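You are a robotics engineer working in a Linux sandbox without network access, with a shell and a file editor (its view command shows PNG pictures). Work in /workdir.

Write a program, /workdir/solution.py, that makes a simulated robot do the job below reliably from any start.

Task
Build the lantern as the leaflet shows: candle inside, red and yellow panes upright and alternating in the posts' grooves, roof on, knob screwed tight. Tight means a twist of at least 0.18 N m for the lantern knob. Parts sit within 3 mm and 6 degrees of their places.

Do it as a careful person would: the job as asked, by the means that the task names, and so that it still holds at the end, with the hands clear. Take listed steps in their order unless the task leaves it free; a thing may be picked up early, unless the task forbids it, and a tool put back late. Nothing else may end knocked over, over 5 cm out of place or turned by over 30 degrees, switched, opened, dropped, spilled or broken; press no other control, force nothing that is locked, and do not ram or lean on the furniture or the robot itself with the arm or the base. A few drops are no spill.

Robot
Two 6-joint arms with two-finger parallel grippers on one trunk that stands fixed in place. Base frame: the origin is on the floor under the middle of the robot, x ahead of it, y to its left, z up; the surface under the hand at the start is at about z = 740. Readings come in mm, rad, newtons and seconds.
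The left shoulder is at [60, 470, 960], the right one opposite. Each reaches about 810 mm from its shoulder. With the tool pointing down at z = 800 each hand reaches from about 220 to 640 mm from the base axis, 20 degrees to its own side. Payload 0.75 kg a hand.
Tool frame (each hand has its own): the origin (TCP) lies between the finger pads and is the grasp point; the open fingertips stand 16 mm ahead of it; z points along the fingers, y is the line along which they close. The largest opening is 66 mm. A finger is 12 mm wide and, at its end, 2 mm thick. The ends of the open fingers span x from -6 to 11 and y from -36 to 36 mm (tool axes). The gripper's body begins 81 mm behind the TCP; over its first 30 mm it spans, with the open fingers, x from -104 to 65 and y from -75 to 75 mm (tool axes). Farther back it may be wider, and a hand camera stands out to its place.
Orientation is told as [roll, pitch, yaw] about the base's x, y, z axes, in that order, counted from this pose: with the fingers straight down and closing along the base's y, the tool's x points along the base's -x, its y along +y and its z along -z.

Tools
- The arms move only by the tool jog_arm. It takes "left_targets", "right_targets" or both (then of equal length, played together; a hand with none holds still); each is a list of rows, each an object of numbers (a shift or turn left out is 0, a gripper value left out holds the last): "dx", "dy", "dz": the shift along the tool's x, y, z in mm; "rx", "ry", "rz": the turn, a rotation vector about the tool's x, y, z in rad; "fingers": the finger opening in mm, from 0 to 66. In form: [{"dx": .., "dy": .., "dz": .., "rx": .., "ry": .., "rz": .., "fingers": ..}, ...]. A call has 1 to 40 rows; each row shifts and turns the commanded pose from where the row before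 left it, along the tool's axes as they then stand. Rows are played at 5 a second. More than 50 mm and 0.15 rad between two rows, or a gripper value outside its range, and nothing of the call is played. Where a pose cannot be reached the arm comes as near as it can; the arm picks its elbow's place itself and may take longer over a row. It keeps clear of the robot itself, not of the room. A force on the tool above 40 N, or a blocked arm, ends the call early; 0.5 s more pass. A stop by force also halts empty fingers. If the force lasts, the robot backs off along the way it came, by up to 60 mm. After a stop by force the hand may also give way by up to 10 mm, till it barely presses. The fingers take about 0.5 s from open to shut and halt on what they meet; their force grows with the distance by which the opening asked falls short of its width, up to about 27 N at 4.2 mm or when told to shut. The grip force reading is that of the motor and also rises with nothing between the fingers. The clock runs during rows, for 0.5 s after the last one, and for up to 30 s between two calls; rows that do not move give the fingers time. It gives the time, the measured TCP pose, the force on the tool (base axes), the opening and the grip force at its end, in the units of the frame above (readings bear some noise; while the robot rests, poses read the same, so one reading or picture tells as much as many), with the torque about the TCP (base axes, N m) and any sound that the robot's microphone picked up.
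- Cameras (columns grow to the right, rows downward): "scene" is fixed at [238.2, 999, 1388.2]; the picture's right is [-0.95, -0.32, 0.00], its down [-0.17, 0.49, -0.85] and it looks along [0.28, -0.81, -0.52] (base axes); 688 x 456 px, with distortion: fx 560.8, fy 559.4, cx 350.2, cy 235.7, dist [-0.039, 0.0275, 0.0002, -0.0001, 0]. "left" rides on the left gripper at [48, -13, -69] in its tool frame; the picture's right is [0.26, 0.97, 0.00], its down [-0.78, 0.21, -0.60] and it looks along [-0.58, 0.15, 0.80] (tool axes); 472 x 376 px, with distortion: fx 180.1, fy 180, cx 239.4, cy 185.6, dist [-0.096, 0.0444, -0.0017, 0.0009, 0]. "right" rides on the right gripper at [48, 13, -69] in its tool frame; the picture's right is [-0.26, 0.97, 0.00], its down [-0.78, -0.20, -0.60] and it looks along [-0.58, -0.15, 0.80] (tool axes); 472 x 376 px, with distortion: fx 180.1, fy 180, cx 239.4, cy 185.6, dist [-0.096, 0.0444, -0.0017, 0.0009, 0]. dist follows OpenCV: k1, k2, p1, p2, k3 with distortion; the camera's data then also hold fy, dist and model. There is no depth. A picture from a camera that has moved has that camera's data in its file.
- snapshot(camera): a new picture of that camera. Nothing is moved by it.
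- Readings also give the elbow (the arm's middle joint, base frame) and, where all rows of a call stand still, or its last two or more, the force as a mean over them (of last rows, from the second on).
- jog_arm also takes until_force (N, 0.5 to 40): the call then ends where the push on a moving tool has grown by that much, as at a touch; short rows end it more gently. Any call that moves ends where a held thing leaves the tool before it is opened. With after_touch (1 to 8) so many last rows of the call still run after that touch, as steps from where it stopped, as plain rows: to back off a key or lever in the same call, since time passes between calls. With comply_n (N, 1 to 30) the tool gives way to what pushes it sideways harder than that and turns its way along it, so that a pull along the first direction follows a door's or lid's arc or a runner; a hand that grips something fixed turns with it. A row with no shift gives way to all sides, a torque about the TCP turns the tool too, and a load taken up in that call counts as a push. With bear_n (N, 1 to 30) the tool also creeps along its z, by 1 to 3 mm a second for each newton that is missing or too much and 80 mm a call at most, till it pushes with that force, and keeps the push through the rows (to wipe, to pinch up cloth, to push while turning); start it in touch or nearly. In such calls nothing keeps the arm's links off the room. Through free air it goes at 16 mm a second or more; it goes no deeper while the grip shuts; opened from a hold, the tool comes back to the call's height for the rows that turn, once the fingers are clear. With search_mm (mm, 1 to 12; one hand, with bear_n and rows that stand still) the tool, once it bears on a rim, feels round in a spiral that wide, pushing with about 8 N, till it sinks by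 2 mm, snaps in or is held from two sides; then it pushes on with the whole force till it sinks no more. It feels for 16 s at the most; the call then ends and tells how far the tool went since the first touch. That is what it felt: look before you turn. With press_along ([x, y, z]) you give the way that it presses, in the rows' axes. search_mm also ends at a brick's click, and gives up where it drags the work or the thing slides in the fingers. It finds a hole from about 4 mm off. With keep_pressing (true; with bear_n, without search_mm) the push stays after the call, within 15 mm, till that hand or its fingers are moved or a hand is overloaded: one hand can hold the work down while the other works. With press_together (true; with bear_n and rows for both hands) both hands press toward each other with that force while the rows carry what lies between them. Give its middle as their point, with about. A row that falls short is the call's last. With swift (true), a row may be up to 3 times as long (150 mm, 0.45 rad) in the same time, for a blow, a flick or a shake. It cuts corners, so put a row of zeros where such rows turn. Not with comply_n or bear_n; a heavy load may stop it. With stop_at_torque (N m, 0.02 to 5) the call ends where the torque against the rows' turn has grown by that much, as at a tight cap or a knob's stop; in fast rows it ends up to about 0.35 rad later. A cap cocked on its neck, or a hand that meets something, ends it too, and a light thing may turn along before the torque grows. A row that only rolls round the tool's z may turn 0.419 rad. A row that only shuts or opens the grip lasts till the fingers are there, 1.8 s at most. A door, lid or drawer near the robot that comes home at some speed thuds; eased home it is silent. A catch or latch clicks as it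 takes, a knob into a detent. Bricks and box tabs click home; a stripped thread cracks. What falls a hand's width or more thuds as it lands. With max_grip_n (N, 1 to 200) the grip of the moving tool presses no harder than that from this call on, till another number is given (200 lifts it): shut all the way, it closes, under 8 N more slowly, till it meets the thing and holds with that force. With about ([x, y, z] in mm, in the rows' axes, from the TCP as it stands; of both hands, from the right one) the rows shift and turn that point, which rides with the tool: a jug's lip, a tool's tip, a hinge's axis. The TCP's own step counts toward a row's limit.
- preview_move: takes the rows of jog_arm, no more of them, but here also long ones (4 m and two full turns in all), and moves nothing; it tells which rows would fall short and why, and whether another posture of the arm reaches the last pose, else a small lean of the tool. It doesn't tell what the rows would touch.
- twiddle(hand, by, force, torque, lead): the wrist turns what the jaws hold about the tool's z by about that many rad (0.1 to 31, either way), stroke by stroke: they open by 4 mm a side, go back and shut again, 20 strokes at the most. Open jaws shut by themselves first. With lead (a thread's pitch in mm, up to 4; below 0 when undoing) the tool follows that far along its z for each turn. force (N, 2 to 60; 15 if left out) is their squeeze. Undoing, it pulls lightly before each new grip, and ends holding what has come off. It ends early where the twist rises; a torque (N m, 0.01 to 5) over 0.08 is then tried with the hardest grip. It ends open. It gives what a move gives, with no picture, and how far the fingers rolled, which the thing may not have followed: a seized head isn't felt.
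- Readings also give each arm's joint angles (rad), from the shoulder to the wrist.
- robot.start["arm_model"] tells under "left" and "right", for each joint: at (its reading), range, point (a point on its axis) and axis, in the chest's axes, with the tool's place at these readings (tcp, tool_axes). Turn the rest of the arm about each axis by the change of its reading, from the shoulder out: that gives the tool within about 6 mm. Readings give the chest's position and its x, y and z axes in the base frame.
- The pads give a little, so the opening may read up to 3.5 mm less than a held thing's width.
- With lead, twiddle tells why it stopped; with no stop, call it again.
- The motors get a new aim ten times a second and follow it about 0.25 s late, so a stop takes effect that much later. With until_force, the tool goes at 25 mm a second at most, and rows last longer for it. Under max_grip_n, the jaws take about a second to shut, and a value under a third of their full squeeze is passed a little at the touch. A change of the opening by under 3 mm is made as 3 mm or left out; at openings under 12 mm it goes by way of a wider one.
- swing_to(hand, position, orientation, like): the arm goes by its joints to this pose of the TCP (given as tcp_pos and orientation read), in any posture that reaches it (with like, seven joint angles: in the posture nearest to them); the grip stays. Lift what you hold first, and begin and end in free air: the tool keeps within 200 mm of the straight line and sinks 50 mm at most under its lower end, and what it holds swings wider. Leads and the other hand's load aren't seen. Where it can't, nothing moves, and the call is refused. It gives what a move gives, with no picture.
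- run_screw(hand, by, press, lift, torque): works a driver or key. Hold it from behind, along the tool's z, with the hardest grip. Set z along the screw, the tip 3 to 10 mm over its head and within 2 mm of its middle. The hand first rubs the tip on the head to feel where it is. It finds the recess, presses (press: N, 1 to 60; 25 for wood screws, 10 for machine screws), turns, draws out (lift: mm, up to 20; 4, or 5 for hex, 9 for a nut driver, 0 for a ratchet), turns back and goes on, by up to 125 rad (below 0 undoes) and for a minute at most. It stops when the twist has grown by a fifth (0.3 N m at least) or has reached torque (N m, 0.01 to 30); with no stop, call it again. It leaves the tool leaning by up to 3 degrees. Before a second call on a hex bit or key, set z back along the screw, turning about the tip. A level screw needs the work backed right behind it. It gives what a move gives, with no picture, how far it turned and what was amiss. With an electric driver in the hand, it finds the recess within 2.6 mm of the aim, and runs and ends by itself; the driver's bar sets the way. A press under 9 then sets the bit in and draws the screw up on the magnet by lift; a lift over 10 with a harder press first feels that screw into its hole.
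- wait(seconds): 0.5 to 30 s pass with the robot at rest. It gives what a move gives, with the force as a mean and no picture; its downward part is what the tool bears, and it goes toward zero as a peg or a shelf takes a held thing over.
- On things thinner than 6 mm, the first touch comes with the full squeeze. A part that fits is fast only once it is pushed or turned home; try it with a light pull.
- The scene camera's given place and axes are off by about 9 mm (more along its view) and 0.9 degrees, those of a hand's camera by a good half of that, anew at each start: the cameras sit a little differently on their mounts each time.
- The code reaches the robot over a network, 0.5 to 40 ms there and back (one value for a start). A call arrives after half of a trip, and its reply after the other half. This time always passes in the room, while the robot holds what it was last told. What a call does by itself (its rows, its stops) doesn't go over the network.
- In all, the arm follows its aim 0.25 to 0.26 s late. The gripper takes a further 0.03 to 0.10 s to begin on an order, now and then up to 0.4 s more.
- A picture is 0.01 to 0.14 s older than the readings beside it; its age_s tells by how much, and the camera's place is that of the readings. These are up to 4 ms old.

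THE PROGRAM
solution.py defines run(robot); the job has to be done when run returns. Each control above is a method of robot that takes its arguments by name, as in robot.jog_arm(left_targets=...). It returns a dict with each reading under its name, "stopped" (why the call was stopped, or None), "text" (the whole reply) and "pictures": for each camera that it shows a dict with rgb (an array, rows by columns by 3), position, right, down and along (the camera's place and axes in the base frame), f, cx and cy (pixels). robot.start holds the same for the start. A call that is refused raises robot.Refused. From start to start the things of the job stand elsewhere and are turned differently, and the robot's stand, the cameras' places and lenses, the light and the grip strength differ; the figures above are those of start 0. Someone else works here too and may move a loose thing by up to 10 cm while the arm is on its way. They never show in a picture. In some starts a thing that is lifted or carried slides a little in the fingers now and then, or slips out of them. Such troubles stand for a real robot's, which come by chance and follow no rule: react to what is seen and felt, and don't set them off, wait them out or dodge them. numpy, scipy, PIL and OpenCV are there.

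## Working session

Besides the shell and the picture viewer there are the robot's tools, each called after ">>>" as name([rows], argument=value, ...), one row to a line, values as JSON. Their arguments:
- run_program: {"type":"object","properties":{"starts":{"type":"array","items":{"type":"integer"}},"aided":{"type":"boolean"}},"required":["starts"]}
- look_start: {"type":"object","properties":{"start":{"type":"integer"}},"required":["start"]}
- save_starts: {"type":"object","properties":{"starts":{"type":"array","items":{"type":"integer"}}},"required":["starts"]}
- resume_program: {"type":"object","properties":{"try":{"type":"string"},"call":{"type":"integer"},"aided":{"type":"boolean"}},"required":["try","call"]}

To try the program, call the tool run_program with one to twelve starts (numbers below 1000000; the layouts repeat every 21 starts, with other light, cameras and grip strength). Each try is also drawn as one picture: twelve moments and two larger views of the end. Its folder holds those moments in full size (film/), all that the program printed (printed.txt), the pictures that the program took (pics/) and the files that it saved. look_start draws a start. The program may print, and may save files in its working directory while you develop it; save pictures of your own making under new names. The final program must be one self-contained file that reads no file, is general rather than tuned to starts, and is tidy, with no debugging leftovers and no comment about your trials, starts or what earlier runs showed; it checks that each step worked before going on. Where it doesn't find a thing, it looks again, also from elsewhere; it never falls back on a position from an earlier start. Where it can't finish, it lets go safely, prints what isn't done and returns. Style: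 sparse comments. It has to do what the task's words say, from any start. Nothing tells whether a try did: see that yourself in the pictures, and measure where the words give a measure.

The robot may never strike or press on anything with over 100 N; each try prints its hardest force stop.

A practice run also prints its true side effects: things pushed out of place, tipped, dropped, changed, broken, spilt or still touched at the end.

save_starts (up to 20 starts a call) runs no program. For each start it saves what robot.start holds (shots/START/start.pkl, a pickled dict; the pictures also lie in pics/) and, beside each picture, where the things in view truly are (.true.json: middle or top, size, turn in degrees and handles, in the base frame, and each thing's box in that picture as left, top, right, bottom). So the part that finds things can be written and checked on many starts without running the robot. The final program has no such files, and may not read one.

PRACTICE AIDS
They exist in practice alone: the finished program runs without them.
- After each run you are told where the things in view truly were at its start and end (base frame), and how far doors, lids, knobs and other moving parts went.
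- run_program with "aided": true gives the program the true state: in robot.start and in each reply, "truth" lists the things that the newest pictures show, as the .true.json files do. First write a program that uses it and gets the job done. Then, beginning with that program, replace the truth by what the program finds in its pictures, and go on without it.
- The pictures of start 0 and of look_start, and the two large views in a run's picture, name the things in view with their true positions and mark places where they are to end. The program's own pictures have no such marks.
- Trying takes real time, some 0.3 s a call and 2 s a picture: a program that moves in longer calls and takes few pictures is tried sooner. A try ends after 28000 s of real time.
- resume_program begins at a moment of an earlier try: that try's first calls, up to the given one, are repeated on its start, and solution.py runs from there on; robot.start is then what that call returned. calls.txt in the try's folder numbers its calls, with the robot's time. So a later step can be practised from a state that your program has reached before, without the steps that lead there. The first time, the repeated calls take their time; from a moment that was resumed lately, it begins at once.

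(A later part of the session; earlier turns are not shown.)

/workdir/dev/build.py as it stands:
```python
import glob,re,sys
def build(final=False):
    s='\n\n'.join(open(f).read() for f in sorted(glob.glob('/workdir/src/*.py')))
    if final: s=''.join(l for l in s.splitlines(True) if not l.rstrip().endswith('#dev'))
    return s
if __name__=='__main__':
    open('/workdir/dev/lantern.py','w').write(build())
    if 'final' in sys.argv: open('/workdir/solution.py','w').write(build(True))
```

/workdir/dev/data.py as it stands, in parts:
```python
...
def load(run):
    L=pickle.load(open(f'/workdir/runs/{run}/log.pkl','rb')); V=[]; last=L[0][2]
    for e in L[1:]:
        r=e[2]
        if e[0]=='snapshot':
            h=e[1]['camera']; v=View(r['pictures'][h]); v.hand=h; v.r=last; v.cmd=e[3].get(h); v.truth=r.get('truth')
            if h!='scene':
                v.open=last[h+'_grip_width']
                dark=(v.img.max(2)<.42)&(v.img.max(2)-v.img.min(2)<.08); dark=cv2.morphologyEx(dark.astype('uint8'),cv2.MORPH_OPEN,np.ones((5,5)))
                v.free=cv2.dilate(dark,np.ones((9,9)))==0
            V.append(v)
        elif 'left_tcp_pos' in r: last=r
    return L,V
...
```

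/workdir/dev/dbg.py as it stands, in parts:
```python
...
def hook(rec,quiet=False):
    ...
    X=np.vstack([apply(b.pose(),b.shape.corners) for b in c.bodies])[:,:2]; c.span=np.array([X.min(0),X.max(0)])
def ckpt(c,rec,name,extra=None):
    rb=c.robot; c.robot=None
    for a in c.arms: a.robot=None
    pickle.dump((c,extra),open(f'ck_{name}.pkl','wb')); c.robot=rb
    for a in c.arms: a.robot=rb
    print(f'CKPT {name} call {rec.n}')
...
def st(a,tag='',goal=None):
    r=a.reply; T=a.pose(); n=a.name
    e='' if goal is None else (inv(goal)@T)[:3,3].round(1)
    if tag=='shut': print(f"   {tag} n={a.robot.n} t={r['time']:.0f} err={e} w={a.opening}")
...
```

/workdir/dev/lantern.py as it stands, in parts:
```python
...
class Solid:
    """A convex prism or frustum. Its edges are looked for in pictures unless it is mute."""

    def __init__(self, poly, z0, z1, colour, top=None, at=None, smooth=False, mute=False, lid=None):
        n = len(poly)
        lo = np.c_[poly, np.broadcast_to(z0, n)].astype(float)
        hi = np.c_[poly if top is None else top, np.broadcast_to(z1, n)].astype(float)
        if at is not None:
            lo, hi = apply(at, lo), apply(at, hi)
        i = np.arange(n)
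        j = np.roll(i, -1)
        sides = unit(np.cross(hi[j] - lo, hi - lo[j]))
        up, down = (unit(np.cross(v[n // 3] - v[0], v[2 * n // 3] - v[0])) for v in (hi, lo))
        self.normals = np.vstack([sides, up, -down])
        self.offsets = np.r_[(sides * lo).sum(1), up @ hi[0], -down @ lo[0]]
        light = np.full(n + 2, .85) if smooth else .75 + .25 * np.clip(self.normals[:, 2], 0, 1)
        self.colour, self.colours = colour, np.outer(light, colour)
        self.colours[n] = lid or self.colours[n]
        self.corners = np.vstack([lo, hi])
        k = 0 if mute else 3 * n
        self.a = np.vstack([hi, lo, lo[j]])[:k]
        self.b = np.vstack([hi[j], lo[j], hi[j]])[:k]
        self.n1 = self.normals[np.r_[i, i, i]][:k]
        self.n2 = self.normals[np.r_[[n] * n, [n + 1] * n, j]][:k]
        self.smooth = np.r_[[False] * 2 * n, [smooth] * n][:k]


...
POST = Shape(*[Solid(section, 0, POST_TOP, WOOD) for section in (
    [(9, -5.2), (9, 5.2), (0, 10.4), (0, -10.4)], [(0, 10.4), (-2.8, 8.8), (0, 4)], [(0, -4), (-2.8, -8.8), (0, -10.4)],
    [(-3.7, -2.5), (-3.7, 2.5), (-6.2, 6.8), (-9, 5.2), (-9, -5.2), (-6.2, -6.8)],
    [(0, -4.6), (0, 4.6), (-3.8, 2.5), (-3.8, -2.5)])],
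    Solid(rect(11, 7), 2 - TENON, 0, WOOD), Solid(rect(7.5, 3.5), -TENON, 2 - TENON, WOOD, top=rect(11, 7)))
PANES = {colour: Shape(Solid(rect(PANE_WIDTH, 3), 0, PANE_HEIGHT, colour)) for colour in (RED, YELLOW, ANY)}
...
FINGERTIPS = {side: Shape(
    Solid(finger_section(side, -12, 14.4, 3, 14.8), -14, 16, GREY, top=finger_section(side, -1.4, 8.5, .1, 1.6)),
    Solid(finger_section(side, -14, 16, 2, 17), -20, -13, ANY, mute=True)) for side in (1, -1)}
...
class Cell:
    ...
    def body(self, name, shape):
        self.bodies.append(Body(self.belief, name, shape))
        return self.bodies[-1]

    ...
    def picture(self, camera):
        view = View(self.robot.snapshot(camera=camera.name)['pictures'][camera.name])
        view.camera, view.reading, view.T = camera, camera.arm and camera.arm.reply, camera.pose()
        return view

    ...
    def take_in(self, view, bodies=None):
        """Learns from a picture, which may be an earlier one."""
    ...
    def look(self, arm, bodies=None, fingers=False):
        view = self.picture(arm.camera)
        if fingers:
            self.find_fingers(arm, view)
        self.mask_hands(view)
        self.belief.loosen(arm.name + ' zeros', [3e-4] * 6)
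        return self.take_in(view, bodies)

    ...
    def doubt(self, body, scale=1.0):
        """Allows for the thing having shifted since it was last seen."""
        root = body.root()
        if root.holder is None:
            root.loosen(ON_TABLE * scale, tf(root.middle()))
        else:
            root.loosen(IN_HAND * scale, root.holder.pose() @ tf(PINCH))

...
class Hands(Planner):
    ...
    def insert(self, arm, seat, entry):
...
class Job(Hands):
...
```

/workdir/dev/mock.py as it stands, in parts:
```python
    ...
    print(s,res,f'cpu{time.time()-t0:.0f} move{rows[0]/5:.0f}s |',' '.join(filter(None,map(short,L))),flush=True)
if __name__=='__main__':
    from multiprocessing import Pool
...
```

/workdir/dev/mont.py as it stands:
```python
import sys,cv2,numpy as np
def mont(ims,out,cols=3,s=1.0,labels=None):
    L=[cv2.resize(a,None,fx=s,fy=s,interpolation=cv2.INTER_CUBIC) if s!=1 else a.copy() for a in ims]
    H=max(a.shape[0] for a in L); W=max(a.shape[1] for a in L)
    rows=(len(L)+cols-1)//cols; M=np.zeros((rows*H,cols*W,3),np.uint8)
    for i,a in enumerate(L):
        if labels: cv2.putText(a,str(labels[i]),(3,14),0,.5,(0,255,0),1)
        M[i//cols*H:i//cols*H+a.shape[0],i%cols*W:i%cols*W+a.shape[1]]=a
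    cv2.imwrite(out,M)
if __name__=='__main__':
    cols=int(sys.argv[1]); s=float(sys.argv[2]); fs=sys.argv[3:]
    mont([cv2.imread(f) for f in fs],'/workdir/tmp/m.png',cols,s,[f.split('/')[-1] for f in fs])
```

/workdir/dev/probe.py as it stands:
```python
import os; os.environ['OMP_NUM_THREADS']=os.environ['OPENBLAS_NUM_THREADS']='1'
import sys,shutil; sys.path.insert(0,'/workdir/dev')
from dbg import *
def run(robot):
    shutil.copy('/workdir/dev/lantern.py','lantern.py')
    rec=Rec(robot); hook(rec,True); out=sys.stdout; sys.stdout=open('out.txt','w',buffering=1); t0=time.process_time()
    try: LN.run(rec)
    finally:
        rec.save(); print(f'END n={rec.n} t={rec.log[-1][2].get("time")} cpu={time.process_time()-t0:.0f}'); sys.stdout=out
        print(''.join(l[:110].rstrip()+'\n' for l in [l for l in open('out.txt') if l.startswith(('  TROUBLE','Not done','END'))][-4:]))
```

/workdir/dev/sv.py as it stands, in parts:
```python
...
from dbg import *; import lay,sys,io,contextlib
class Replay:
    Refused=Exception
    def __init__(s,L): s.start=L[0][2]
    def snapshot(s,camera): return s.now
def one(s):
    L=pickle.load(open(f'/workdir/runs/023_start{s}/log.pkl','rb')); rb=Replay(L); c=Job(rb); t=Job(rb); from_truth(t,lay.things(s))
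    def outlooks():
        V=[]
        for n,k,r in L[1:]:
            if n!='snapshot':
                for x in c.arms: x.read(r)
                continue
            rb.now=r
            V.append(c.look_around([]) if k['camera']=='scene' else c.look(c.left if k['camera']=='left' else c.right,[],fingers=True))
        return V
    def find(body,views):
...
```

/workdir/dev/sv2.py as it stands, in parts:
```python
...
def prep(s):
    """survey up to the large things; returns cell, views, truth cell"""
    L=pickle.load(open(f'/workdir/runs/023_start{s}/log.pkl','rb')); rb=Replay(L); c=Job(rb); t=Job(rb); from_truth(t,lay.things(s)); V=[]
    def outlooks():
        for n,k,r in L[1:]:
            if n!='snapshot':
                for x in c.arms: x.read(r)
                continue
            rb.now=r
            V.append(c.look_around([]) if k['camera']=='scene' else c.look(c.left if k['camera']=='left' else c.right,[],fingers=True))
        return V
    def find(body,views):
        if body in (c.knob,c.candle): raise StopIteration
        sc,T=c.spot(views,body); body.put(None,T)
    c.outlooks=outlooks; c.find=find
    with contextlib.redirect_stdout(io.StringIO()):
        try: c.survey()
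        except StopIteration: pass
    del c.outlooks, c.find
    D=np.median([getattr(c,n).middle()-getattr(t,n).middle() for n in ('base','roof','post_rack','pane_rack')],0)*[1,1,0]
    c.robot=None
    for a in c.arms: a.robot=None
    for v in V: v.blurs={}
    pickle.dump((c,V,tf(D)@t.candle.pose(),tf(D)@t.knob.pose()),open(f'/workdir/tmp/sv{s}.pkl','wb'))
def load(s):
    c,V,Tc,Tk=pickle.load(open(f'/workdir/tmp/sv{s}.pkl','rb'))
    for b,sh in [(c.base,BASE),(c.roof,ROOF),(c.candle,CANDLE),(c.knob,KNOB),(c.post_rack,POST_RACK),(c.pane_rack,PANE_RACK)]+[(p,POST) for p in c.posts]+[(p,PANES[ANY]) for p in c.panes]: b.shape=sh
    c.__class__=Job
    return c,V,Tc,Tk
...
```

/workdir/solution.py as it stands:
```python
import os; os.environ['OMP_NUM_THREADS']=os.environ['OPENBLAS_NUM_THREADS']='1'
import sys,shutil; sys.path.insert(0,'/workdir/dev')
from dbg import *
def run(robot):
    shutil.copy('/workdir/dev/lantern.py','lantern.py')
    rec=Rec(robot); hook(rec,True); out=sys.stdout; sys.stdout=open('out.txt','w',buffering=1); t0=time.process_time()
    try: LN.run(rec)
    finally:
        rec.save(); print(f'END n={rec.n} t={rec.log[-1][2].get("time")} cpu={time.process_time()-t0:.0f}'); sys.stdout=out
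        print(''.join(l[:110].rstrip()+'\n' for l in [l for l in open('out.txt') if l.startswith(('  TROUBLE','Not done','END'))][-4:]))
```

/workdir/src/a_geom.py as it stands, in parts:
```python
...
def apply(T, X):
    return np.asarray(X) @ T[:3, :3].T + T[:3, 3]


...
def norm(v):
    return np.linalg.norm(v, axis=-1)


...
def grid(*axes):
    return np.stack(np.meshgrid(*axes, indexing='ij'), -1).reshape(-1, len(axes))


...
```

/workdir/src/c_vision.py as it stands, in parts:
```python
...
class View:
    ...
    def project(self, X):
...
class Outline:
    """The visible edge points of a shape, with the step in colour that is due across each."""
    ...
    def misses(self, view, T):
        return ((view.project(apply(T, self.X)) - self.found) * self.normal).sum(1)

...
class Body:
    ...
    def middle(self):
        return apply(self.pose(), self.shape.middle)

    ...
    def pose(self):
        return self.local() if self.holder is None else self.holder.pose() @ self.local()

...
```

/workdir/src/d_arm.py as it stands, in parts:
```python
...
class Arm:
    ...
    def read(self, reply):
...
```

View /workdir/runs/024_start17/film.png

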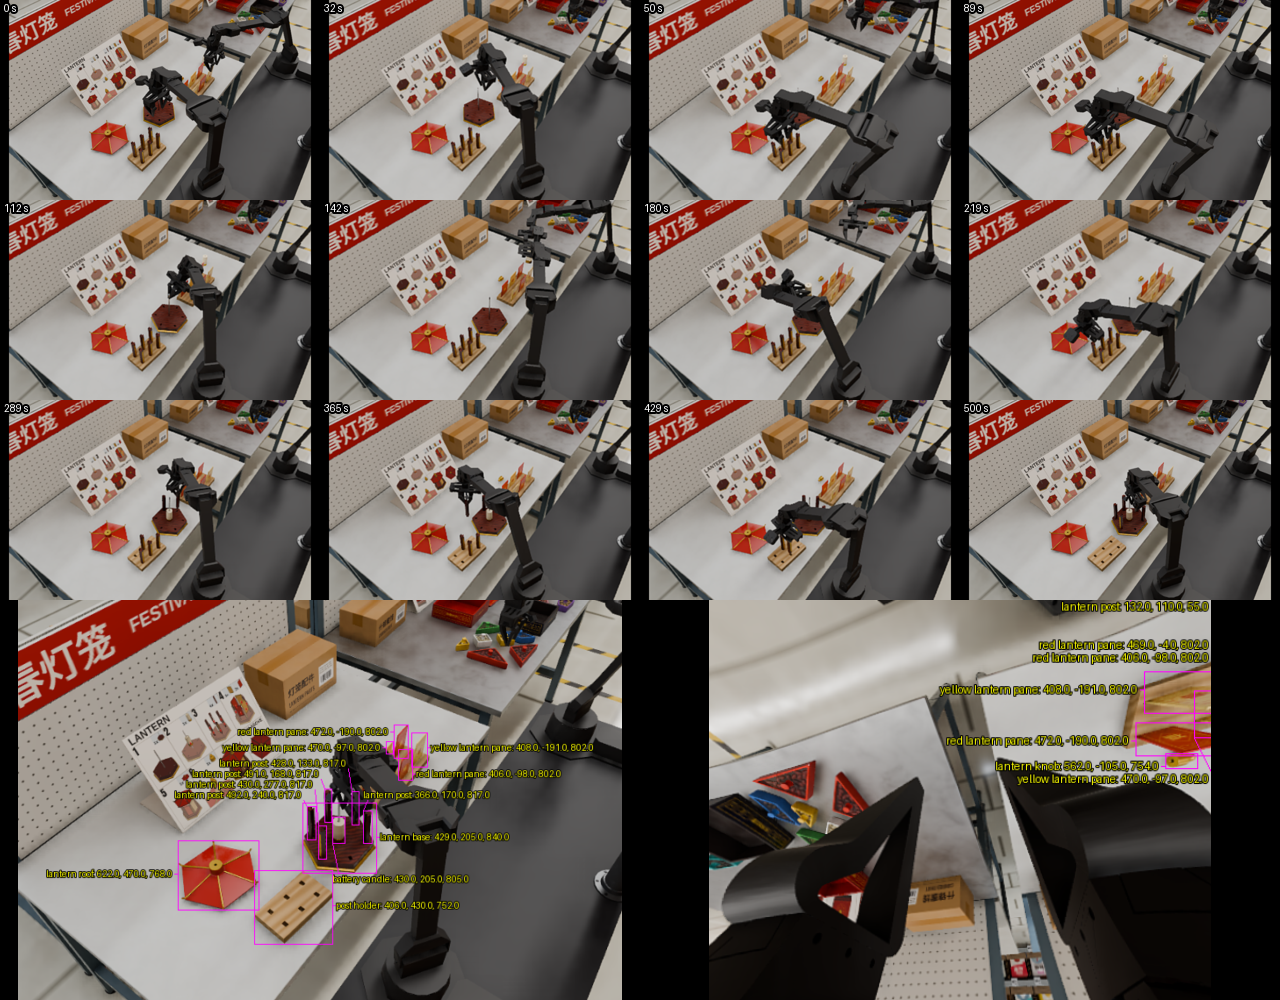

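```bash
cd /workdir/runs; grep -v spot 024_start19/out.txt | sed -n '/fetch post 4/,/seated post 4/p' | cut -c1-120 | head -30; echo; sed -n '/fetch roof/,$p' 024_start19/out.txt | cut -c1-160 | head -40; grep -v 'shut\|insp\|over\|tried\|home' 024_start17/out.txt | sed -n '/redness/,/post/p' | cut -c1-120
```

```text
fetch post 4 0.3 l0 [409. 129. 768.]
   shut n=129 t=295 err=[0.2 1.1 0.2] w=17.1
    sight ['post 4'] [0.69 0.79]
   insp inhand=[ 1.2  1.7 -6.5 -1.9 -0.8  1.1] fit=0.83/54
   over (0, 0) t=310 tip=[-0.3  1.5 21.6] rot=[ 0.3  0.3 -0.1] Fz=3.4
   over (0, 0) t=312 tip=[ 0.2 -0.2 20.8] rot=[-0.2 -0.1  0.1] Fz=3.0
   tried    t=314 tip=[-1.1 -0.6  8.3] rot=[-0.2  0.2 -0.1] Fz=2.0
   home     t=315 tip=[-2.   7.1  6.3] rot=[ 1.3  0.3 -0.1] Fz=15.3
   home     t=316 tip=[-1.5 12.3  6.3] rot=[ 2.4  0.5 -0.1] Fz=16.6
  TROUBLE 140 the post 4 sticks @mount_post/fit/insert/push_home
fetch post 4 0.1 l0 [408. 129. 768.]
   insp inhand=[ 0.8 -8.1 -5.9 -8.5 -0.5  1.6] fit=0.84/58
   over (0, 0) t=327 tip=[-1.   0.4 19.7] rot=[0.  0.2 0. ] Fz=3.3
   tried    t=329 tip=[-0.9 -1.   7. ] rot=[-0.   0.2  0.1] Fz=2.5
   home     t=331 tip=[-2.   7.6  6.4] rot=[1.5 0.3 0.2] Fz=12.6
   home     t=332 tip=[-2.5 12.1  6.3] rot=[2.4 0.5 0. ] Fz=14.5
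  TROUBLE 149 the post 4 sticks @mount_post/fit/insert/push_home
fetch post 4 0.1 l0 [408. 129. 768.]
    sight ['post 4'] [0.67 0.84]
   insp inhand=[  1.1 -19.3   2.6 -12.6  -0.5   1.1] fit=0.88/69
   over (0, 0) t=347 tip=[ 0.4  0.7 19.9] rot=[ 0.1 -0.1  0.1] Fz=3.4
   tried    t=349 tip=[0.2 1.2 8.4] rot=[ 0.2 -0.1  0.2] Fz=2.4
   home     t=351 tip=[ 0.   1.  -3.4] rot=[0.3 0.1 0. ] Fz=4.7
   seated post 4 [ 0.3 -0.5 -2.1] 0.86/62

fetch roof 0.4 l0 [469. 169. 871.]
   shut n=336 t=722 err=[-0.3  0.  -1.6] w=33.3
   over (0, 0) t=738 tip=[-1.4 -0.7 64.4] rot=[-0.2  0.2 -0.4] Fz=1.1 inhand=[-1.1 -1.4 -3.3  0.3  0.  -5.7] fit=0.72/134
   over (0, 0) t=740 tip=[-1.  -0.9 63.9] rot=[-0.4  0.3 -0. ] Fz=0.8 inhand=[-0.8 -1.2 -3.6  0.4 -0.2 -6. ] fit=0.70/132
   over (0, 0) t=743 tip=[-0.9  0.8 68.9] rot=[-0.   0.2  0.2] Fz=2.4 inhand=[-0.8 -1.2 -3.6  0.4 -0.2 -6.1] fit=0.69/134
   tried    t=745 tip=[-0.5  0.4 52.5] rot=[-0.1  0.2 -0.1] Fz=0.8
   home     t=748 tip=[-0.3  0.4  0. ] rot=[0.  0.  0.2] Fz=10.5
   seated roof [ 0.4  0.7 -0.2] 0.85/163
fetch knob 5.8 r110>l0 [469. 170. 933.]
    sight ['knob'] [0.4  0.36]
    sight ['knob'] [0.41 0.57]
   shut n=356 t=765 err=[ 0.5  0.5 -0.9] w=28.0
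    sight ['knob'] [0.4  0.08]
   shut n=367 t=789 err=[-0.6 -0.4  0.9] w=27.7
   over (0, 0) t=797 tip=[ 0.2 -9.5 17.7] rot=[-0.7 -0.6 -1. ] Fz=0.7 inhand=[ 0.7 -0.2 -0.1  0.3 -5.9  0.3] fit=0.67/64
    sight ['base', 'knob'] [0.74 0.9 ]
   over (0, 0) t=800 tip=[-1.  -7.7 20.9] rot=[-0.2 -0.6 -0.8] Fz=9.5 inhand=[ -0.6  -0.2   4.    1.7 -13.9   3.7] fit=0.91/64
   over (0, 0) t=802 tip=[-0.5 -7.2 20. ] rot=[-0.4 -0.8 -0.9] Fz=9.7 inhand=[ -0.7  -0.2   4.    1.7 -14.    3.6] fit=0.91/69
   tried    t=810 tip=[  2.3 -10.6  15.6] rot=[-1.1 -2.7 -1.1] Fz=5.8
   over (0, 0) t=814 tip=[-0.1  1.1 19.5] rot=[ 0.3 -0.6  0.3] Fz=10.3 inhand=[ -1.3  -0.2   4.2   2.  -14.5   5. ] fit=0.58/65
   tried    t=821 tip=[ 1.9  2.4 17.8] rot=[-0.3 -2.2 -0.7] Fz=12.2
   over (0, 1.5) t=825 tip=[ 1.4  4.5 17. ] rot=[ 0.3 -1.   0.3] Fz=9.9 inhand=[ -1.8  -0.3   3.6   2.1 -14.9   5.8] fit=0.57/70
   over (0, 1.5) t=828 tip=[ 0.3  3.3 17. ] rot=[ 0.3 -0.7 -0.1] Fz=12.7 inhand=[ -1.8  -0.4   3.7   2.1 -15.2   6. ] fit=0.52/67
   over (0, 1.5) t=831 tip=[ 0.8  3.4 17.1] rot=[ 0.4 -0.4  0.2] Fz=11.6 inhand=[ -1.8  -0.4   3.8   2.2 -15.3   6.1] fit=0.52/67
   tried    t=837 tip=[ 2.1 11.7  6.5] rot=[ 0.4 -0.8  0. ] Fz=7.8
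   over (0, -1.5) t=842 tip=[ 0.4 -0.1 11.6] rot=[ 0.4 -0.2  0. ] Fz=8.3 inhand=[ -1.8  -0.4   3.8   2.2 -15.3   6.1] fit=0.18/68
   over (0, -1.5) t=846 tip=[ 0.3 -0.5 11.8] rot=[ 0.3  0.1 -0. ] Fz=9.7 inhand=[ -1.8  -0.4   3.8   2.2 -15.3   6.1] fit=0.44/72
   tried    t=852 tip=[ 0.7 -0.3 10.9] rot=[-0.1 -1.2 -0.7] Fz=16.8
   over (1.5, 0) t=857 tip=[ 1.2  2.8 15.2] rot=[ 0.4 -0.1  0.2] Fz=11.5 inhand=[ -1.7  -0.2   8.4   2.  -15.9   5.8] fit=0.60/83
   over (1.5, 0) t=860 tip=[ 1.6  1.1 15.2] rot=[ 0.1 -0.4  0.1] Fz=9.9 inhand=[ -1.8  -0.3   8.6   2.1 -15.8   5.4] fit=0.51/70
   tried    t=867 tip=[ 4.2 -5.5  1.6] rot=[-0.4 -1.1 -1.4] Fz=4.7
   home     t=868 tip=[ 3.9 -6.2  0.1] rot=[-0.5 -1.4 -0.6] Fz=13.1
   REACH 417 heard: thud
  TROUBLE 417 the left arm cannot reach a pose @mount_knob/mount/fit/insert/withdraw/move/move/joints_for
  TROUBLE 420 the left arm cannot reach a pose @recover/withdraw/move/move/joints_for
  TROUBLE 422 the left arm cannot reach a pose @recover/withdraw/move/move/joints_for
  TROUBLE 424 the left arm cannot reach a pose @recover/withdraw/move/move/joints_for
  TROUBLE 426 the left arm cannot reach a pose @recover/withdraw/move/move/joints_for
  TROUBLE 428 the left arm cannot reach a pose @recover/withdraw/move/move/joints_for
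  TROUBLE 430 the left arm cannot reach a pose @recover/withdraw/move/move/joints_for
    redness [0.44 0.73 0.29 0.63 0.34 0.61]
site [436. 214.] cost 0.7 now inf
fetch base 0.3 l-30 [436. 214. 740.]
fetch candle 9.2 r-25>l72 [430. 214. 769.]
    sight ['base', 'candle'] [0.82 0.88]
   seated candle [-0.3  0.2 -0.5] 0.68/103
fetch post 3 0.4 l0 [491. 179. 769.]
```

```bash
cd /workdir/runs/024_start17; ls ov | tail -12; python3 ../../dev/mont.py 3 0.45 $(ls ov/* | tail -7 | head -6)
```

```text
0209_left.jpg
0214_left.jpg
0216_left.jpg
0218_left.jpg
0224_left.jpg
0226_left.jpg
0228_left.jpg
0235_left.jpg
0237_left.jpg
0239_left.jpg
0246_left.jpg
0250_scene.jpg
```

View /workdir/tmp/m.png

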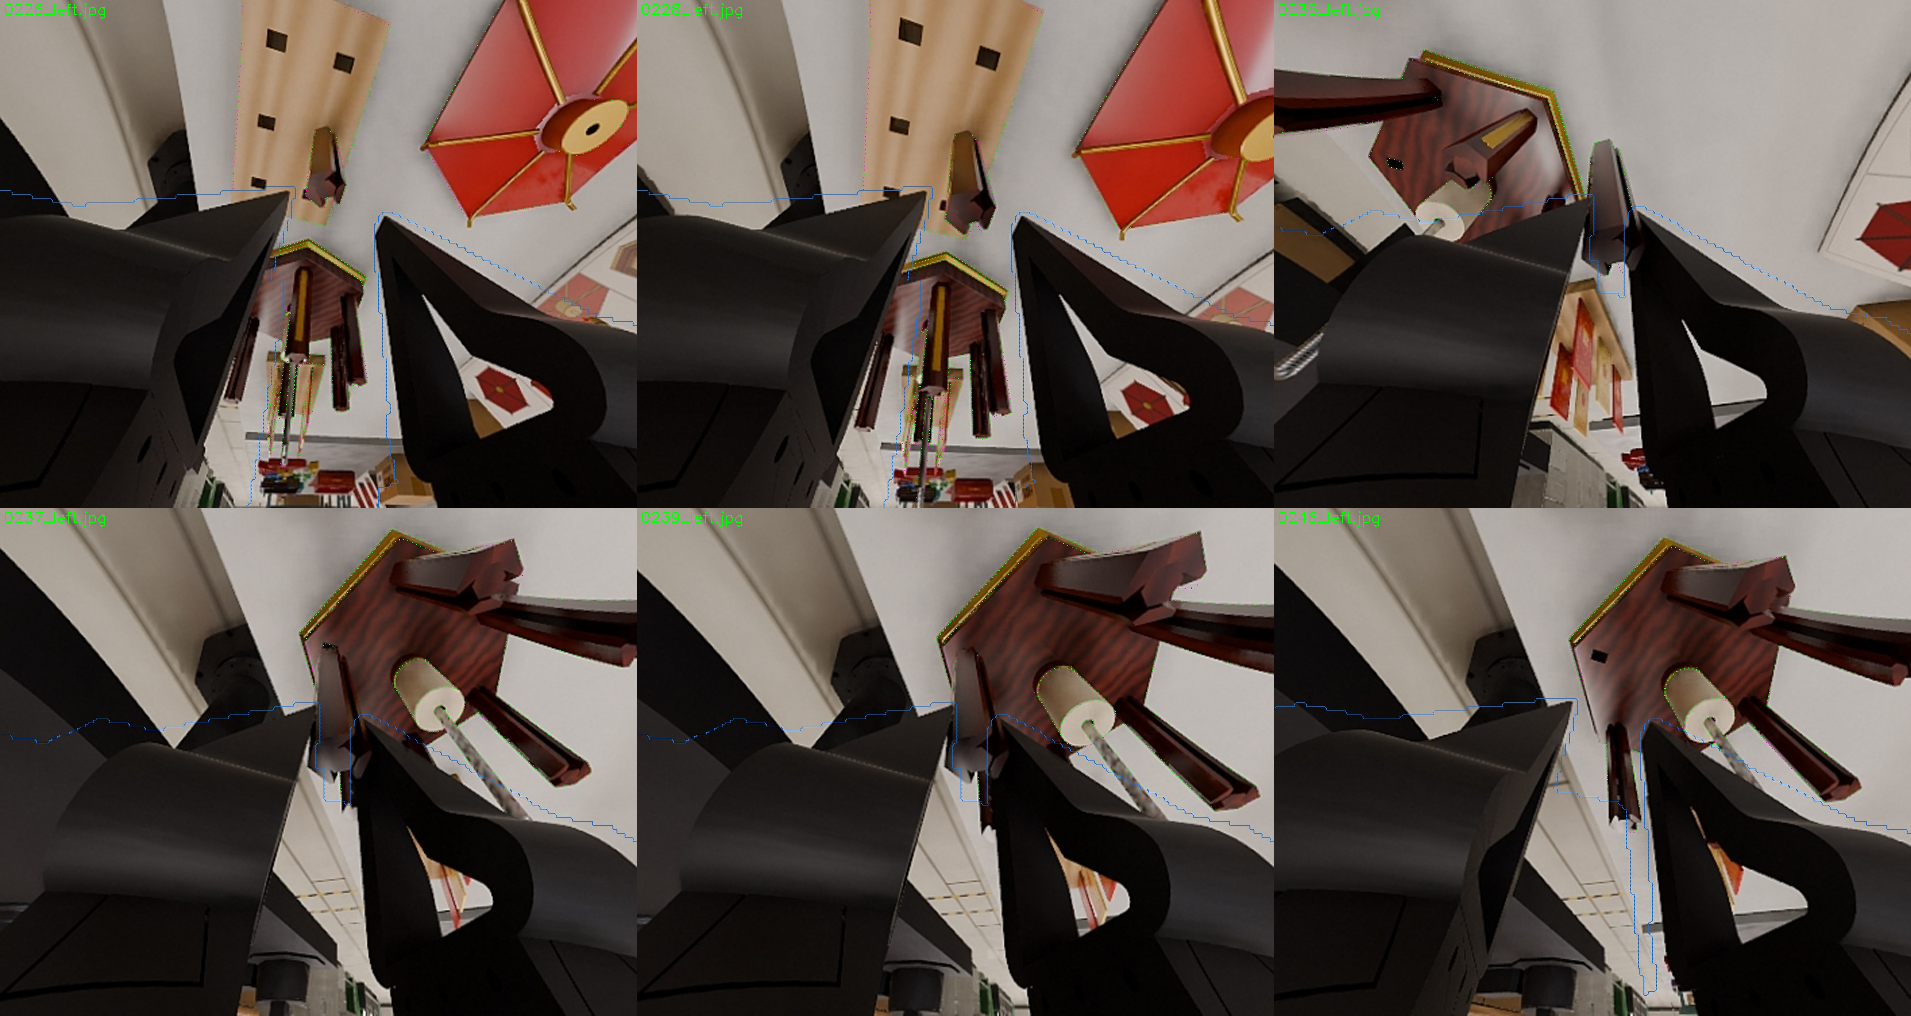

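```bash
cd /workdir && sed -i "s/^        print('    spot', body.name\(.*\))  #dev/        print('    spot', body.name\1) if not lean else None  #dev/" src/f_find.py && ls runs/024_start17/pics | head -8 | tr '\n' ' ' && cat > dev/rp.py <<'EOF'
"""replay a logged run with its own lantern.py and dump (cell, view) before each sight -> tmp/rp/RUN/N.pkl"""
import os; os.environ['OMP_NUM_THREADS']=os.environ['OPENBLAS_NUM_THREADS']='1'
import sys,pickle,glob,io,contextlib,numpy as np,cv2
def load_log(run):
    d=f'/workdir/runs/{run}'; L=pickle.load(open(d+'/log.pkl','rb'))
    return d,L
def picture(d,L,n):
    name,k,r=L[n]; cam=k['camera']; fs=[f for f in sorted(glob.glob(f'{d}/pics/*_{cam}.png'),key=lambda f:int(os.path.basename(f).split('_')[0]))]
    idx=[i for i,x in enumerate(L) if x[0]=='snapshot' and x[1]['camera']==cam]
    f=fs[len(fs)-len(idx)+idx.index(n)]
    return {**r['pictures'][cam],'rgb':cv2.imread(f)[...,::-1].copy()}
if __name__=='__main__':
    d,L=load_log(sys.argv[1]); print(len(glob.glob(d+'/pics/*.png')),sum(x[0]=='snapshot' for x in L)); print(L[235][2]['truth'][:2])
EOF
python3 dev/rp.py 024_start17 | cut -c1-700
```

```text
000_left.json 000_left.png 000_right.json 000_right.png 000_scene.json 000_scene.png 006_left.json 006_left.png 78 75
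[{'name': 'lantern base', 'centre': [429.0, 205.0, 840.0], 'size': [200.0, 173.0, 200.0], 'yaw': 89.0, 'tilt': 0, 'foot_top_z': [740.0, 940.0]}, {'name': 'battery candle', 'centre': [430.0, 206.0, 805.0], 'size': [34.0, 34.0, 70.0], 'yaw': 175.0, 'tilt': 0, 'foot_top_z': [770.0, 840.0]}]
```

```bash
cd /workdir && python3 - <<'EOF'
s=open('dev/dbg.py').read()
a=s.index('def ckpt('); b=s.index('def st(')
s=s[:a]+'''def _named():
    D={n:getattr(LN,n) for n in ('BASE','ROOF','CANDLE','KNOB','POST_RACK','PANE_RACK','POST')}
    D.update({f'pane{k}':v for k,v in enumerate(PANES.values())}); D.update({f'tip{k}':v for k,v in FINGERTIPS.items()})
    for n in dir(LN):
        if n.endswith('_HANDLING'): D.update({f'{n}{k}':h for k,h in enumerate(getattr(LN,n).holds)})
    return D
def dump(c,path,extra=None):
    ids={id(v):k for k,v in _named().items()}; ids[id(c.robot)]='robot'
    class P(pickle.Pickler):
        def persistent_id(s,o): return 'rgb' if isinstance(o,np.ndarray) and o.ndim==3 and o.dtype==np.uint8 else ids.get(id(o))
    with open(path,'wb') as f: P(f).dump((c,extra))
def undump(path,robot=None):
    D=_named(); D['robot']=robot; D['rgb']=None
    class U(pickle.Unpickler):
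        def persistent_load(s,k): return D[k]
    return U(open(path,'rb')).load()
def dumps(rec,d='ck'):
    os.makedirs(d,exist_ok=True); sg=Job.sight; ns=Job.next_step; rc=Job.recover
    def sight(c,arm,*b,**k): dump(c,f'{d}/s{rec.n+1}.pkl',(arm,b,k)); return sg(c,arm,*b,**k)
    def next_step(c): dump(c,f'{d}/c{rec.n}.pkl'); f=ns(c); print(f'STEP {f.__name__} call {rec.n}'); return f
    def recover(c): dump(c,f'{d}/r{rec.n}.pkl'); return rc(c)
    Job.sight=sight; Job.next_step=next_step; Job.recover=recover
'''+s[b:]
open('dev/dbg.py','w').write(s)
s=open('dev/probe.py').read().replace("hook(rec,True);","hook(rec,True); dumps(rec);"); open('dev/probe.py','w').write(s)
s=open('dev/rp.py').read()
s=s[:s.index("if __name__")]+'''class Replay:
    class Refused(Exception): pass
    def __init__(s,run): s.d,s.L=load_log(run); s.start=s.L[0][2]; s.n=0
    def __getattr__(s,n):
        def f(**k):
            s.n+=1
            if s.n>=len(s.L) or s.L[s.n][0]!=n: raise SystemExit(f'diverged at {s.n}')
            r=s.L[s.n][2]
            return {**r,'pictures':{k['camera']:picture(s.d,s.L,s.n)}} if n=='snapshot' else r
        return f
if __name__=='__main__':
    sys.path.insert(0,'/workdir/runs/'+sys.argv[1]); from dbg import *
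    rb=Replay(sys.argv[1]); dumps(rb,rb.d+'/ck')
    with contextlib.redirect_stdout(io.StringIO()): LN.run(rb)
'''
open('dev/rp.py','w').write(s)
EOF
cd dev; (python3 rp.py 024_start17 2>&1 | tail -1 &  python3 rp.py 024_start19 2>&1 | tail -1; wait); ls ../runs/024_start1[79]/ck | wc -l; du -sh ../runs/024_start19/ck
```

```text
KeyError: <lantern.Shape object at 0x7f79adddaea0>
202
38M	../runs/024_start19/ck
```

```bash
cd /workdir && python3 dev/build.py && cat > dev/an.py <<'EOF'
from rp import *
from dbg import *
from mont import mont
class One:
    Refused=Exception
    def __init__(s,run,n): s.d,s.L=logs(run); s.n=n
    def snapshot(s,camera): return {'pictures':{camera:picture(s.d,s.L,s.n)}}
from functools import lru_cache
logs=lru_cache(8)(load_log)
def at(run,n):
    rb=One(run,n); c,(arm,b,k)=undump(f'{rb.d}/ck/s{n}.pkl',rb); c.truth=rb.L[n][2].get('truth'); return c,arm,b,k
def sights(run): return sorted(int(f.split('/s')[-1][:-4]) for f in glob.glob(f'/workdir/runs/{run}/ck/s*.pkl'))
def crop(view,X,size=300,k=None,outl=True,gain=1.0,bodies=None):
    uv=view.project(X); m=(uv.min(0)+uv.max(0))/2; k=k or size/(np.ptp(uv,axis=0).max()+16)
    M=np.array([[k,0,size/2-k*m[0]],[0,k,size/2-k*m[1]]]); im=cv2.warpAffine(view.rgb[...,::-1],M,(size,size),flags=cv2.INTER_CUBIC)
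    if gain!=1: im=(255*(im/255.)**(1/gain)).astype('uint8')
    mk=cv2.warpAffine((~view.free).astype('uint8'),M,(size,size)); im[cv2.morphologyEx(mk,cv2.MORPH_GRADIENT,np.ones((2,2)))>0]=(255,120,0)
    for b,E in view.outlines.items() if outl else ():
        if bodies and b not in bodies: continue
        U=view.project(apply(b.pose(),E.X)); miss=np.abs(E.misses(view,b.pose()))
        for u,w,e in zip(U,E.weight,miss):
            x,y=np.round(M@[*u,1]).astype(int)
            if 0<x<size and 0<y<size: im[y-1:y+1,x-1:x+1]=(0,255,0) if w>0 and e<1 else (255,0,255)
    return im
def terr(c,body):
    """estimate minus truth of the body's middle, frames tied by the base (base axes)"""
    T=c.truth; B=[t for t in T if 'base' in t['name']]; n=body.name.split()[0]; L=[t for t in T if n in t['name'] and 'holder' not in t['name']]
    if not B or not L: return None
    m=body.middle()-c.base.middle(); t=min(L,key=lambda t:norm(np.subtract(t['centre'],B[0]['centre'])-m))
    return m-np.subtract(t['centre'],B[0]['centre'])
EOF
cat > dev/an1.py <<'EOF'
from an import *
ims=[];lab=[]
for run in ('024_start17','024_start19'):
    for n in sights(run):
        c,arm,b,k=at(run,n)
        if b[0] in c.posts and b[0].holder is arm:
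            p=b[0]; v=c.look(arm,[]); x,P=c.belief.x.copy(),c.belief.P.copy(); s=f'{run[-2:]} {n}'
            for sc in (5,1):
                c.belief.x,c.belief.P=x.copy(),P.copy(); c.doubt(p,sc); c.take_in(v)
                s+=f" | {p.fit:.2f}/{p.points} {(c.belief[p.name]*[1,1,1,57,57,57]).round(1)} err {np.round(terr(c,p),1)}"
            print(s); ims.append(crop(v,apply(p.pose(),POST.corners),380,gain=1.8,bodies=[p])); lab.append(f'{run[-2:]} {n}')
mont(ims[4:12],'/workdir/tmp/m.png',4,labels=lab[4:12])
EOF
cd dev; python3 an1.py
```

```text
17 108 | 0.76/54 [ 0.1  0.1 -1.2  0.7  0.5  1.1] err [ 0.5 -1.  -3.6] | 0.92/50 [-0.3  0.4  0.6  0.   0.2 -0. ] err [ 0.4  0.  -1.8]
17 127 | 0.88/59 [-0.5  0.2 -0.1 -0.1  0.1 -3.9] err [ 2.7  0.4 -1.3] | 0.85/56 [-0.4  0.2  0.2  0.1  0.2 -0.5] err [ 2.6  0.2 -1. ]
17 134 | 0.89/56 [-0.7 -0.7  0.5 -0.4  0.3 -2.3] err [ 2.4  1.3 -1. ] | 0.87/56 [-0.7 -0.6  0.4 -0.4  0.3 -1.1] err [ 2.5  1.3 -1.1]
17 145 | 0.88/56 [-1.  -0.8  0.2 -0.6  0.4 -2.2] err [ 2.8  1.  -1.7] | 0.87/56 [-0.9 -0.8  0.3 -0.6  0.4 -1.4] err [ 2.7  1.  -1.6]
17 154 | 0.87/57 [-1.4 -1.5  0.2 -1.2  0.7 -2.7] err [ 2.3  1.3 -2.5] | 0.86/57 [-1.4 -1.5  0.2 -1.2  0.7 -1.9] err [ 2.3  1.3 -2.5]
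17 176 | 0.76/56 [ 1.2 -1.  -1.1  0.6 -0.2  1.3] err [ 0.4  0.7 -3.2] | 0.84/53 [ 0.8 -0.7  0.6 -0.1 -0.4 -0.1] err [-0.5  1.2 -1.4]
17 196 | 0.88/57 [-0.3  0.8 -3.1 -1.4 -0.1  0.7] err [ 3.1 -2.5 -4. ] | 0.87/55 [-0.2  0.5 -1.2 -0.7  0.1  0. ] err [ 2.3 -1.8 -2.1]
17 214 | 0.81/55 [ 0.4 -0.4 -1.1  0.5  0.2  0.3] err [ 1.   1.3 -2.3] | 0.91/52 [ 0.1 -0.2  0.3 -0.  -0.  -0.2] err [ 0.3  0.8 -0.8]
17 235 | 0.88/55 [-1.1 -0.1 -3.4 -1.7  0.3 -0.3] err [-1.5 -2.  -6.1] | 0.81/55 [-1.  -0.5 -1.3 -1.   0.6 -0.3] err [-1.4 -1.  -4.1]
19 70 | 0.81/53 [-0.1  1.2 -1.4  0.4  0.1 -1. ] err [ 1.  -0.1 -1.8] | 0.83/53 [-0.2  1.2 -1.1  0.6  0.1 -0.5] err [ 1.  -0.2 -1.4]
19 92 | 0.67/54 [ 0.2  1.2 -0.9 -0.1 -0.1 -2.1] err [ 2.3 -0.  -4.1] | 0.79/53 [-0.1  0.8  0.3  0.2  0.1 -0.6] err [ 1.5  0.  -2.8]
19 111 | 0.89/54 [ 0.8  0.1 -1.   0.4 -0.4  0.2] err [ 0.5  0.  -1.9] | 0.89/55 [ 0.7  0.1 -0.5  0.2 -0.4 -0.1] err [ 0.4  0.2 -1.4]
19 132 | 0.83/54 [ 1.2  1.7 -6.5 -1.9 -0.8  1.1] err [ 2.1 -3.9 -8.8] | 0.69/54 [ 0.8  0.6 -0.4  0.1 -0.4 -0.4] err [ 0.6 -1.4 -2.7]
19 143 | 0.86/58 [ 0.6 -8.  -6.5 -8.9 -0.4  2.3] err [  3.3  -4.6 -10.4] | 0.84/58 [ 0.8 -8.1 -5.9 -8.5 -0.5  1.6] err [ 3.1 -4.3 -9.7]
19 152 | 0.88/69 [  1.1 -19.3   2.6 -12.6  -0.5   1.1] err [ 0.4  0.1 -1.7] | 0.67/64 [  0.9 -18.9  -2.1 -15.   -0.4   1.6] err [ 2.3 -2.4 -6.5]
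19 169 | 0.88/56 [ 0.4 -0.  -0.8  0.2 -0.2 -0.2] err [ 0.8  0.2 -1.8] | 0.89/56 [ 0.4  0.  -0.4  0.1 -0.2 -0.1] err [ 0.7  0.2 -1.5]
19 186 | 0.89/55 [ 0.2 -0.8 -1.2  0.3 -0.1  0.9] err [ 0.6  0.9 -3.1] | 0.89/55 [ 0.  -0.7 -0.6  0.1 -0.   0.3] err [ 0.5  0.6 -2.4]
```

View /workdir/tmp/m.png

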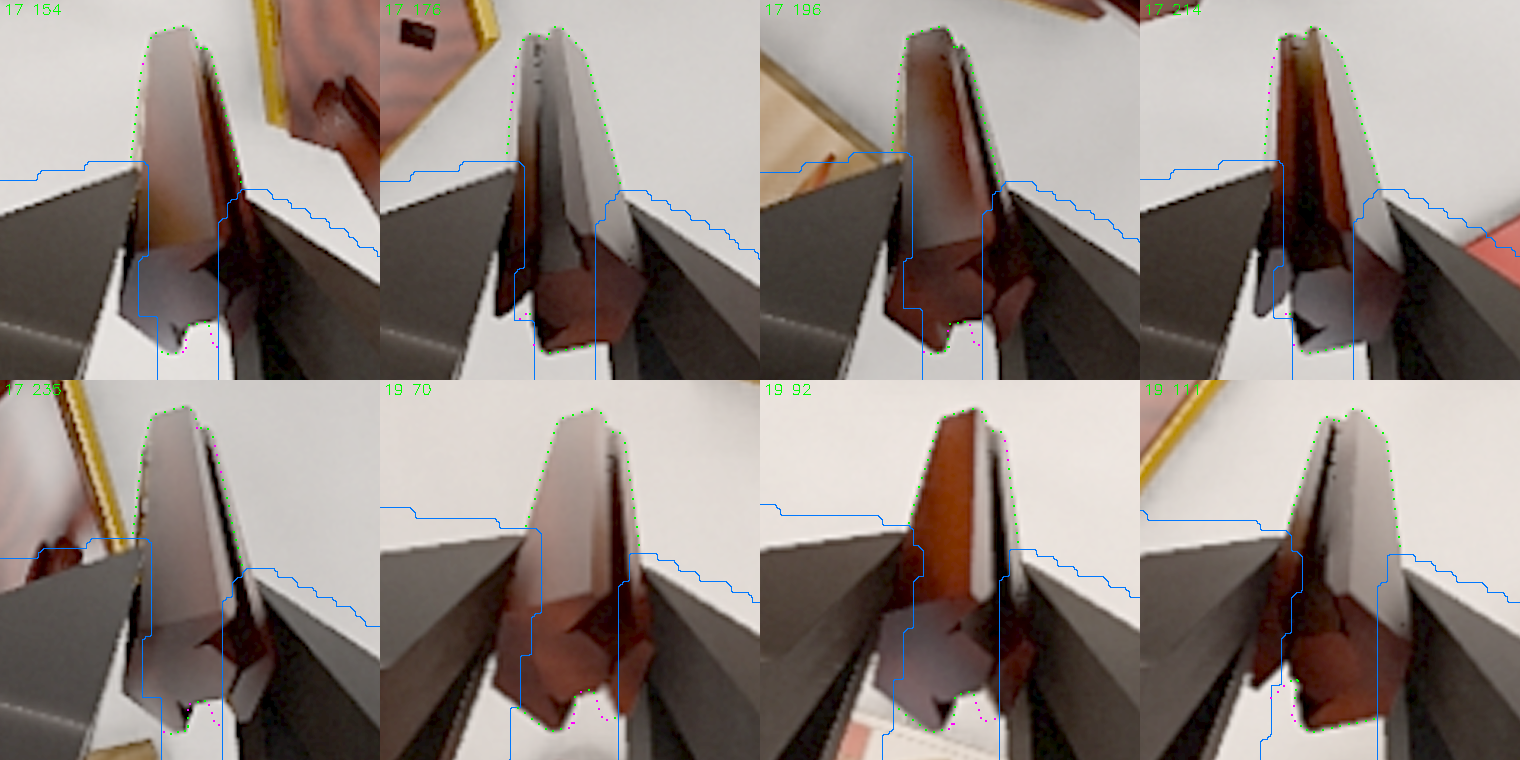

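```bash
cd /workdir/dev && cat > an2.py <<'EOF'
from an import *
ims=[];lab=[]
run='024_start19'
for n in sights(run):
    c,arm,b,k=at(run,n)
    if c.knob in b and n<385:
        p=c.knob; v=c.look(arm,[]); x,P=c.belief.x.copy(),c.belief.P.copy(); s=f'{n} {arm.name[0]} w={arm.opening}'
        for sc in (5,1):
            c.belief.x,c.belief.P=x.copy(),P.copy(); [c.doubt(q,sc) for q in b]; c.take_in(v)
            s+=f" | {p.fit:.2f}/{p.points} {(c.belief[p.name]*[1,1,1,57,57,57]).round(1)} err {np.round(terr(c,p),1)}"
        if p not in v.outlines: v.outlines[p]=E=Outline(v,KNOB,p.pose())
        print(s,round(np.degrees(np.arccos(p.pose()[2,2]))),[t['tilt'] for t in c.truth if 'knob' in t['name']]); ims.append(crop(v,p.middle()+grid(*[(-20,20)]*3),380,gain=1.3,bodies=[p])); lab.append(f'{n}')
mont(ims[:8],'/workdir/tmp/m.png',4,labels=lab)
EOF
python3 an2.py; grep -c over ../runs/024_start19/out.txt; sed -n '/fetch pane/,/fetch roof/p' ../runs/024_start19/out.txt | grep 'fetch\|insp\|tried\|seated' | cut -c1-90
```

```text
352 r w=47.9 | 0.40/73 [ 0.  -2.8  1.9 -7.4  0.   0. ] err [  8.1 -10.8   0.5] | 0.40/73 [ 0.  -2.8  1.9 -7.4  0.   0. ] err [  8.1 -10.8   0.5] 90 [90]
354 r w=47.9 | 0.61/80 [ 0.  -1.7 11.1 -2.5  0.   0. ] err [ 13.  -18.8   0.5] | 0.41/83 [ 0.  -2.8  1.9 -7.4  0.   0. ] err [  8.1 -10.8   0.5] 90 [90]
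360 r w=27.7 | 0.12/65 [0. 0. 0. 0. 0. 0.] err [-3.8 17.1 14.8] | 0.40/35 [0. 0. 0. 0. 0. 0.] err [-3.8 17.1 14.8] 55 [126]
362 l w=46.8 | 0.98/60 [ 3.1 -1.   4.7 -4.9 -2.2 -1.6] err [-4.6 21.9 14.6] | 0.97/61 [ 2.7 -0.4  3.7 -1.7 -1.7 -0.5] err [-4.  21.3 14.2] 54 [127]
364 l w=46.8 | 0.92/66 [ 2.8 -0.8  3.  -5.6 -3.1 -1.8] err [-4.8 20.3 13.9] | 0.89/63 [ 2.8 -0.6  3.  -4.  -2.9 -1.2] err [-4.6 20.3 14. ] 53 [127]
371 l w=27.7 | 0.68/64 [ 0.9  0.2 -0.4  2.3 -5.8  3.2] err [-2.1  0.9 23.4] | 0.67/64 [ 0.7 -0.2 -0.1  0.3 -5.9  0.3] err [-2.3  1.3 23.7] 6 [175]
373 l w=27.7 | 0.91/64 [ -0.6  -0.2   4.    1.7 -13.9   3.7] err [-2.6  2.1 27.1] | 0.94/66 [  0.3  -0.4   2.6   0.7 -13.4   0.6] err [-1.6  1.9 25.8] 8 [169]
375 l w=27.7 | 0.92/71 [ -0.6  -0.2   4.    1.9 -14.2   3.9] err [ 1.4 -0.1 27.4] | 0.91/69 [ -0.6  -0.2   4.    1.8 -14.1   3.8] err [ 1.4 -0.1 27.4] 1 [159]
382 l w=27.4 | 0.59/59 [ -3.2  -0.5   5.5   2.9 -11.5   8. ] err [ 2.3 -1.6 25.8] | 0.58/65 [ -1.3  -0.2   4.2   2.  -14.5   5. ] err [ 2.9 -1.3 24.1] 1 [140]
42
fetch pane 0 1.2 l-12 [435. 221. 768.]
   insp inhand=[-1.9  0.4  0.4  0.2  1.   0.3] fit=0.77/68
   tried    t=443 tip=[  1.    0.4 106.7] rot=[ 0.2 -0.2  0.1] Fz=2.5
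   seated pane 0 [-0.4 -0.5 -0.2] 0.98/95
fetch pane 3 1.6 l-12 [407. 165. 768.]
   insp inhand=[-0.5  0.   0.1  0.  -0.4  0.1] fit=0.99/74
   tried    t=483 tip=[  0.5   1.2 105.4] rot=[ 0. -0.  0.] Fz=2.1
   seated pane 3 [-0.  -0.2  0.5] 1.00/86
fetch pane 1 4.0 l35 [503. 118. 768.]
   insp inhand=[-1.4  0.1  0.1 -0.   0.5  0.1] fit=0.86/79
   tried    t=518 tip=[ -0.4  -0.8 104.4] rot=[ 0.  -0.   0.3] Fz=0.6
   seated pane 1 [-0.2 -0.   0.3] 0.54/32
fetch pane 4 5.4 l35 [531. 171. 768.]
   insp inhand=[-1.2  0.   0.  -0.   0.5  0.3] fit=0.97/78
   tried    t=557 tip=[  1.4  -0.8 103.2] rot=[-0.1 -0.3  0. ] Fz=3.6
   seated pane 4 [-0.1  0.5  0.9] 0.98/34
fetch pane 5 6.2 r85>l0 [497. 225. 768.]
   insp inhand=[-3.7  0.   0.3 -0.   2.1 -0.1] fit=0.91/75
   tried    t=625 tip=[  0.4  -0.4 105.6] rot=[-0.   0.  -0.1] Fz=3.0
   seated pane 5 [ 0.1 -0.3 -0.3] 0.96/69
fetch pane 2 6.9 r-60>l22 [441. 113. 768.]
   insp inhand=[-1.7 -0.3  0.6 -0.1  0.9  0.3] fit=0.91/77
   tried    t=686 tip=[  0.6   0.8 106.1] rot=[ 0.1 -0.  -0.3] Fz=2.5
   seated pane 2 [-0.1  1.   0.1] 0.92/43
fetch roof 0.4 l0 [469. 169. 871.]
```

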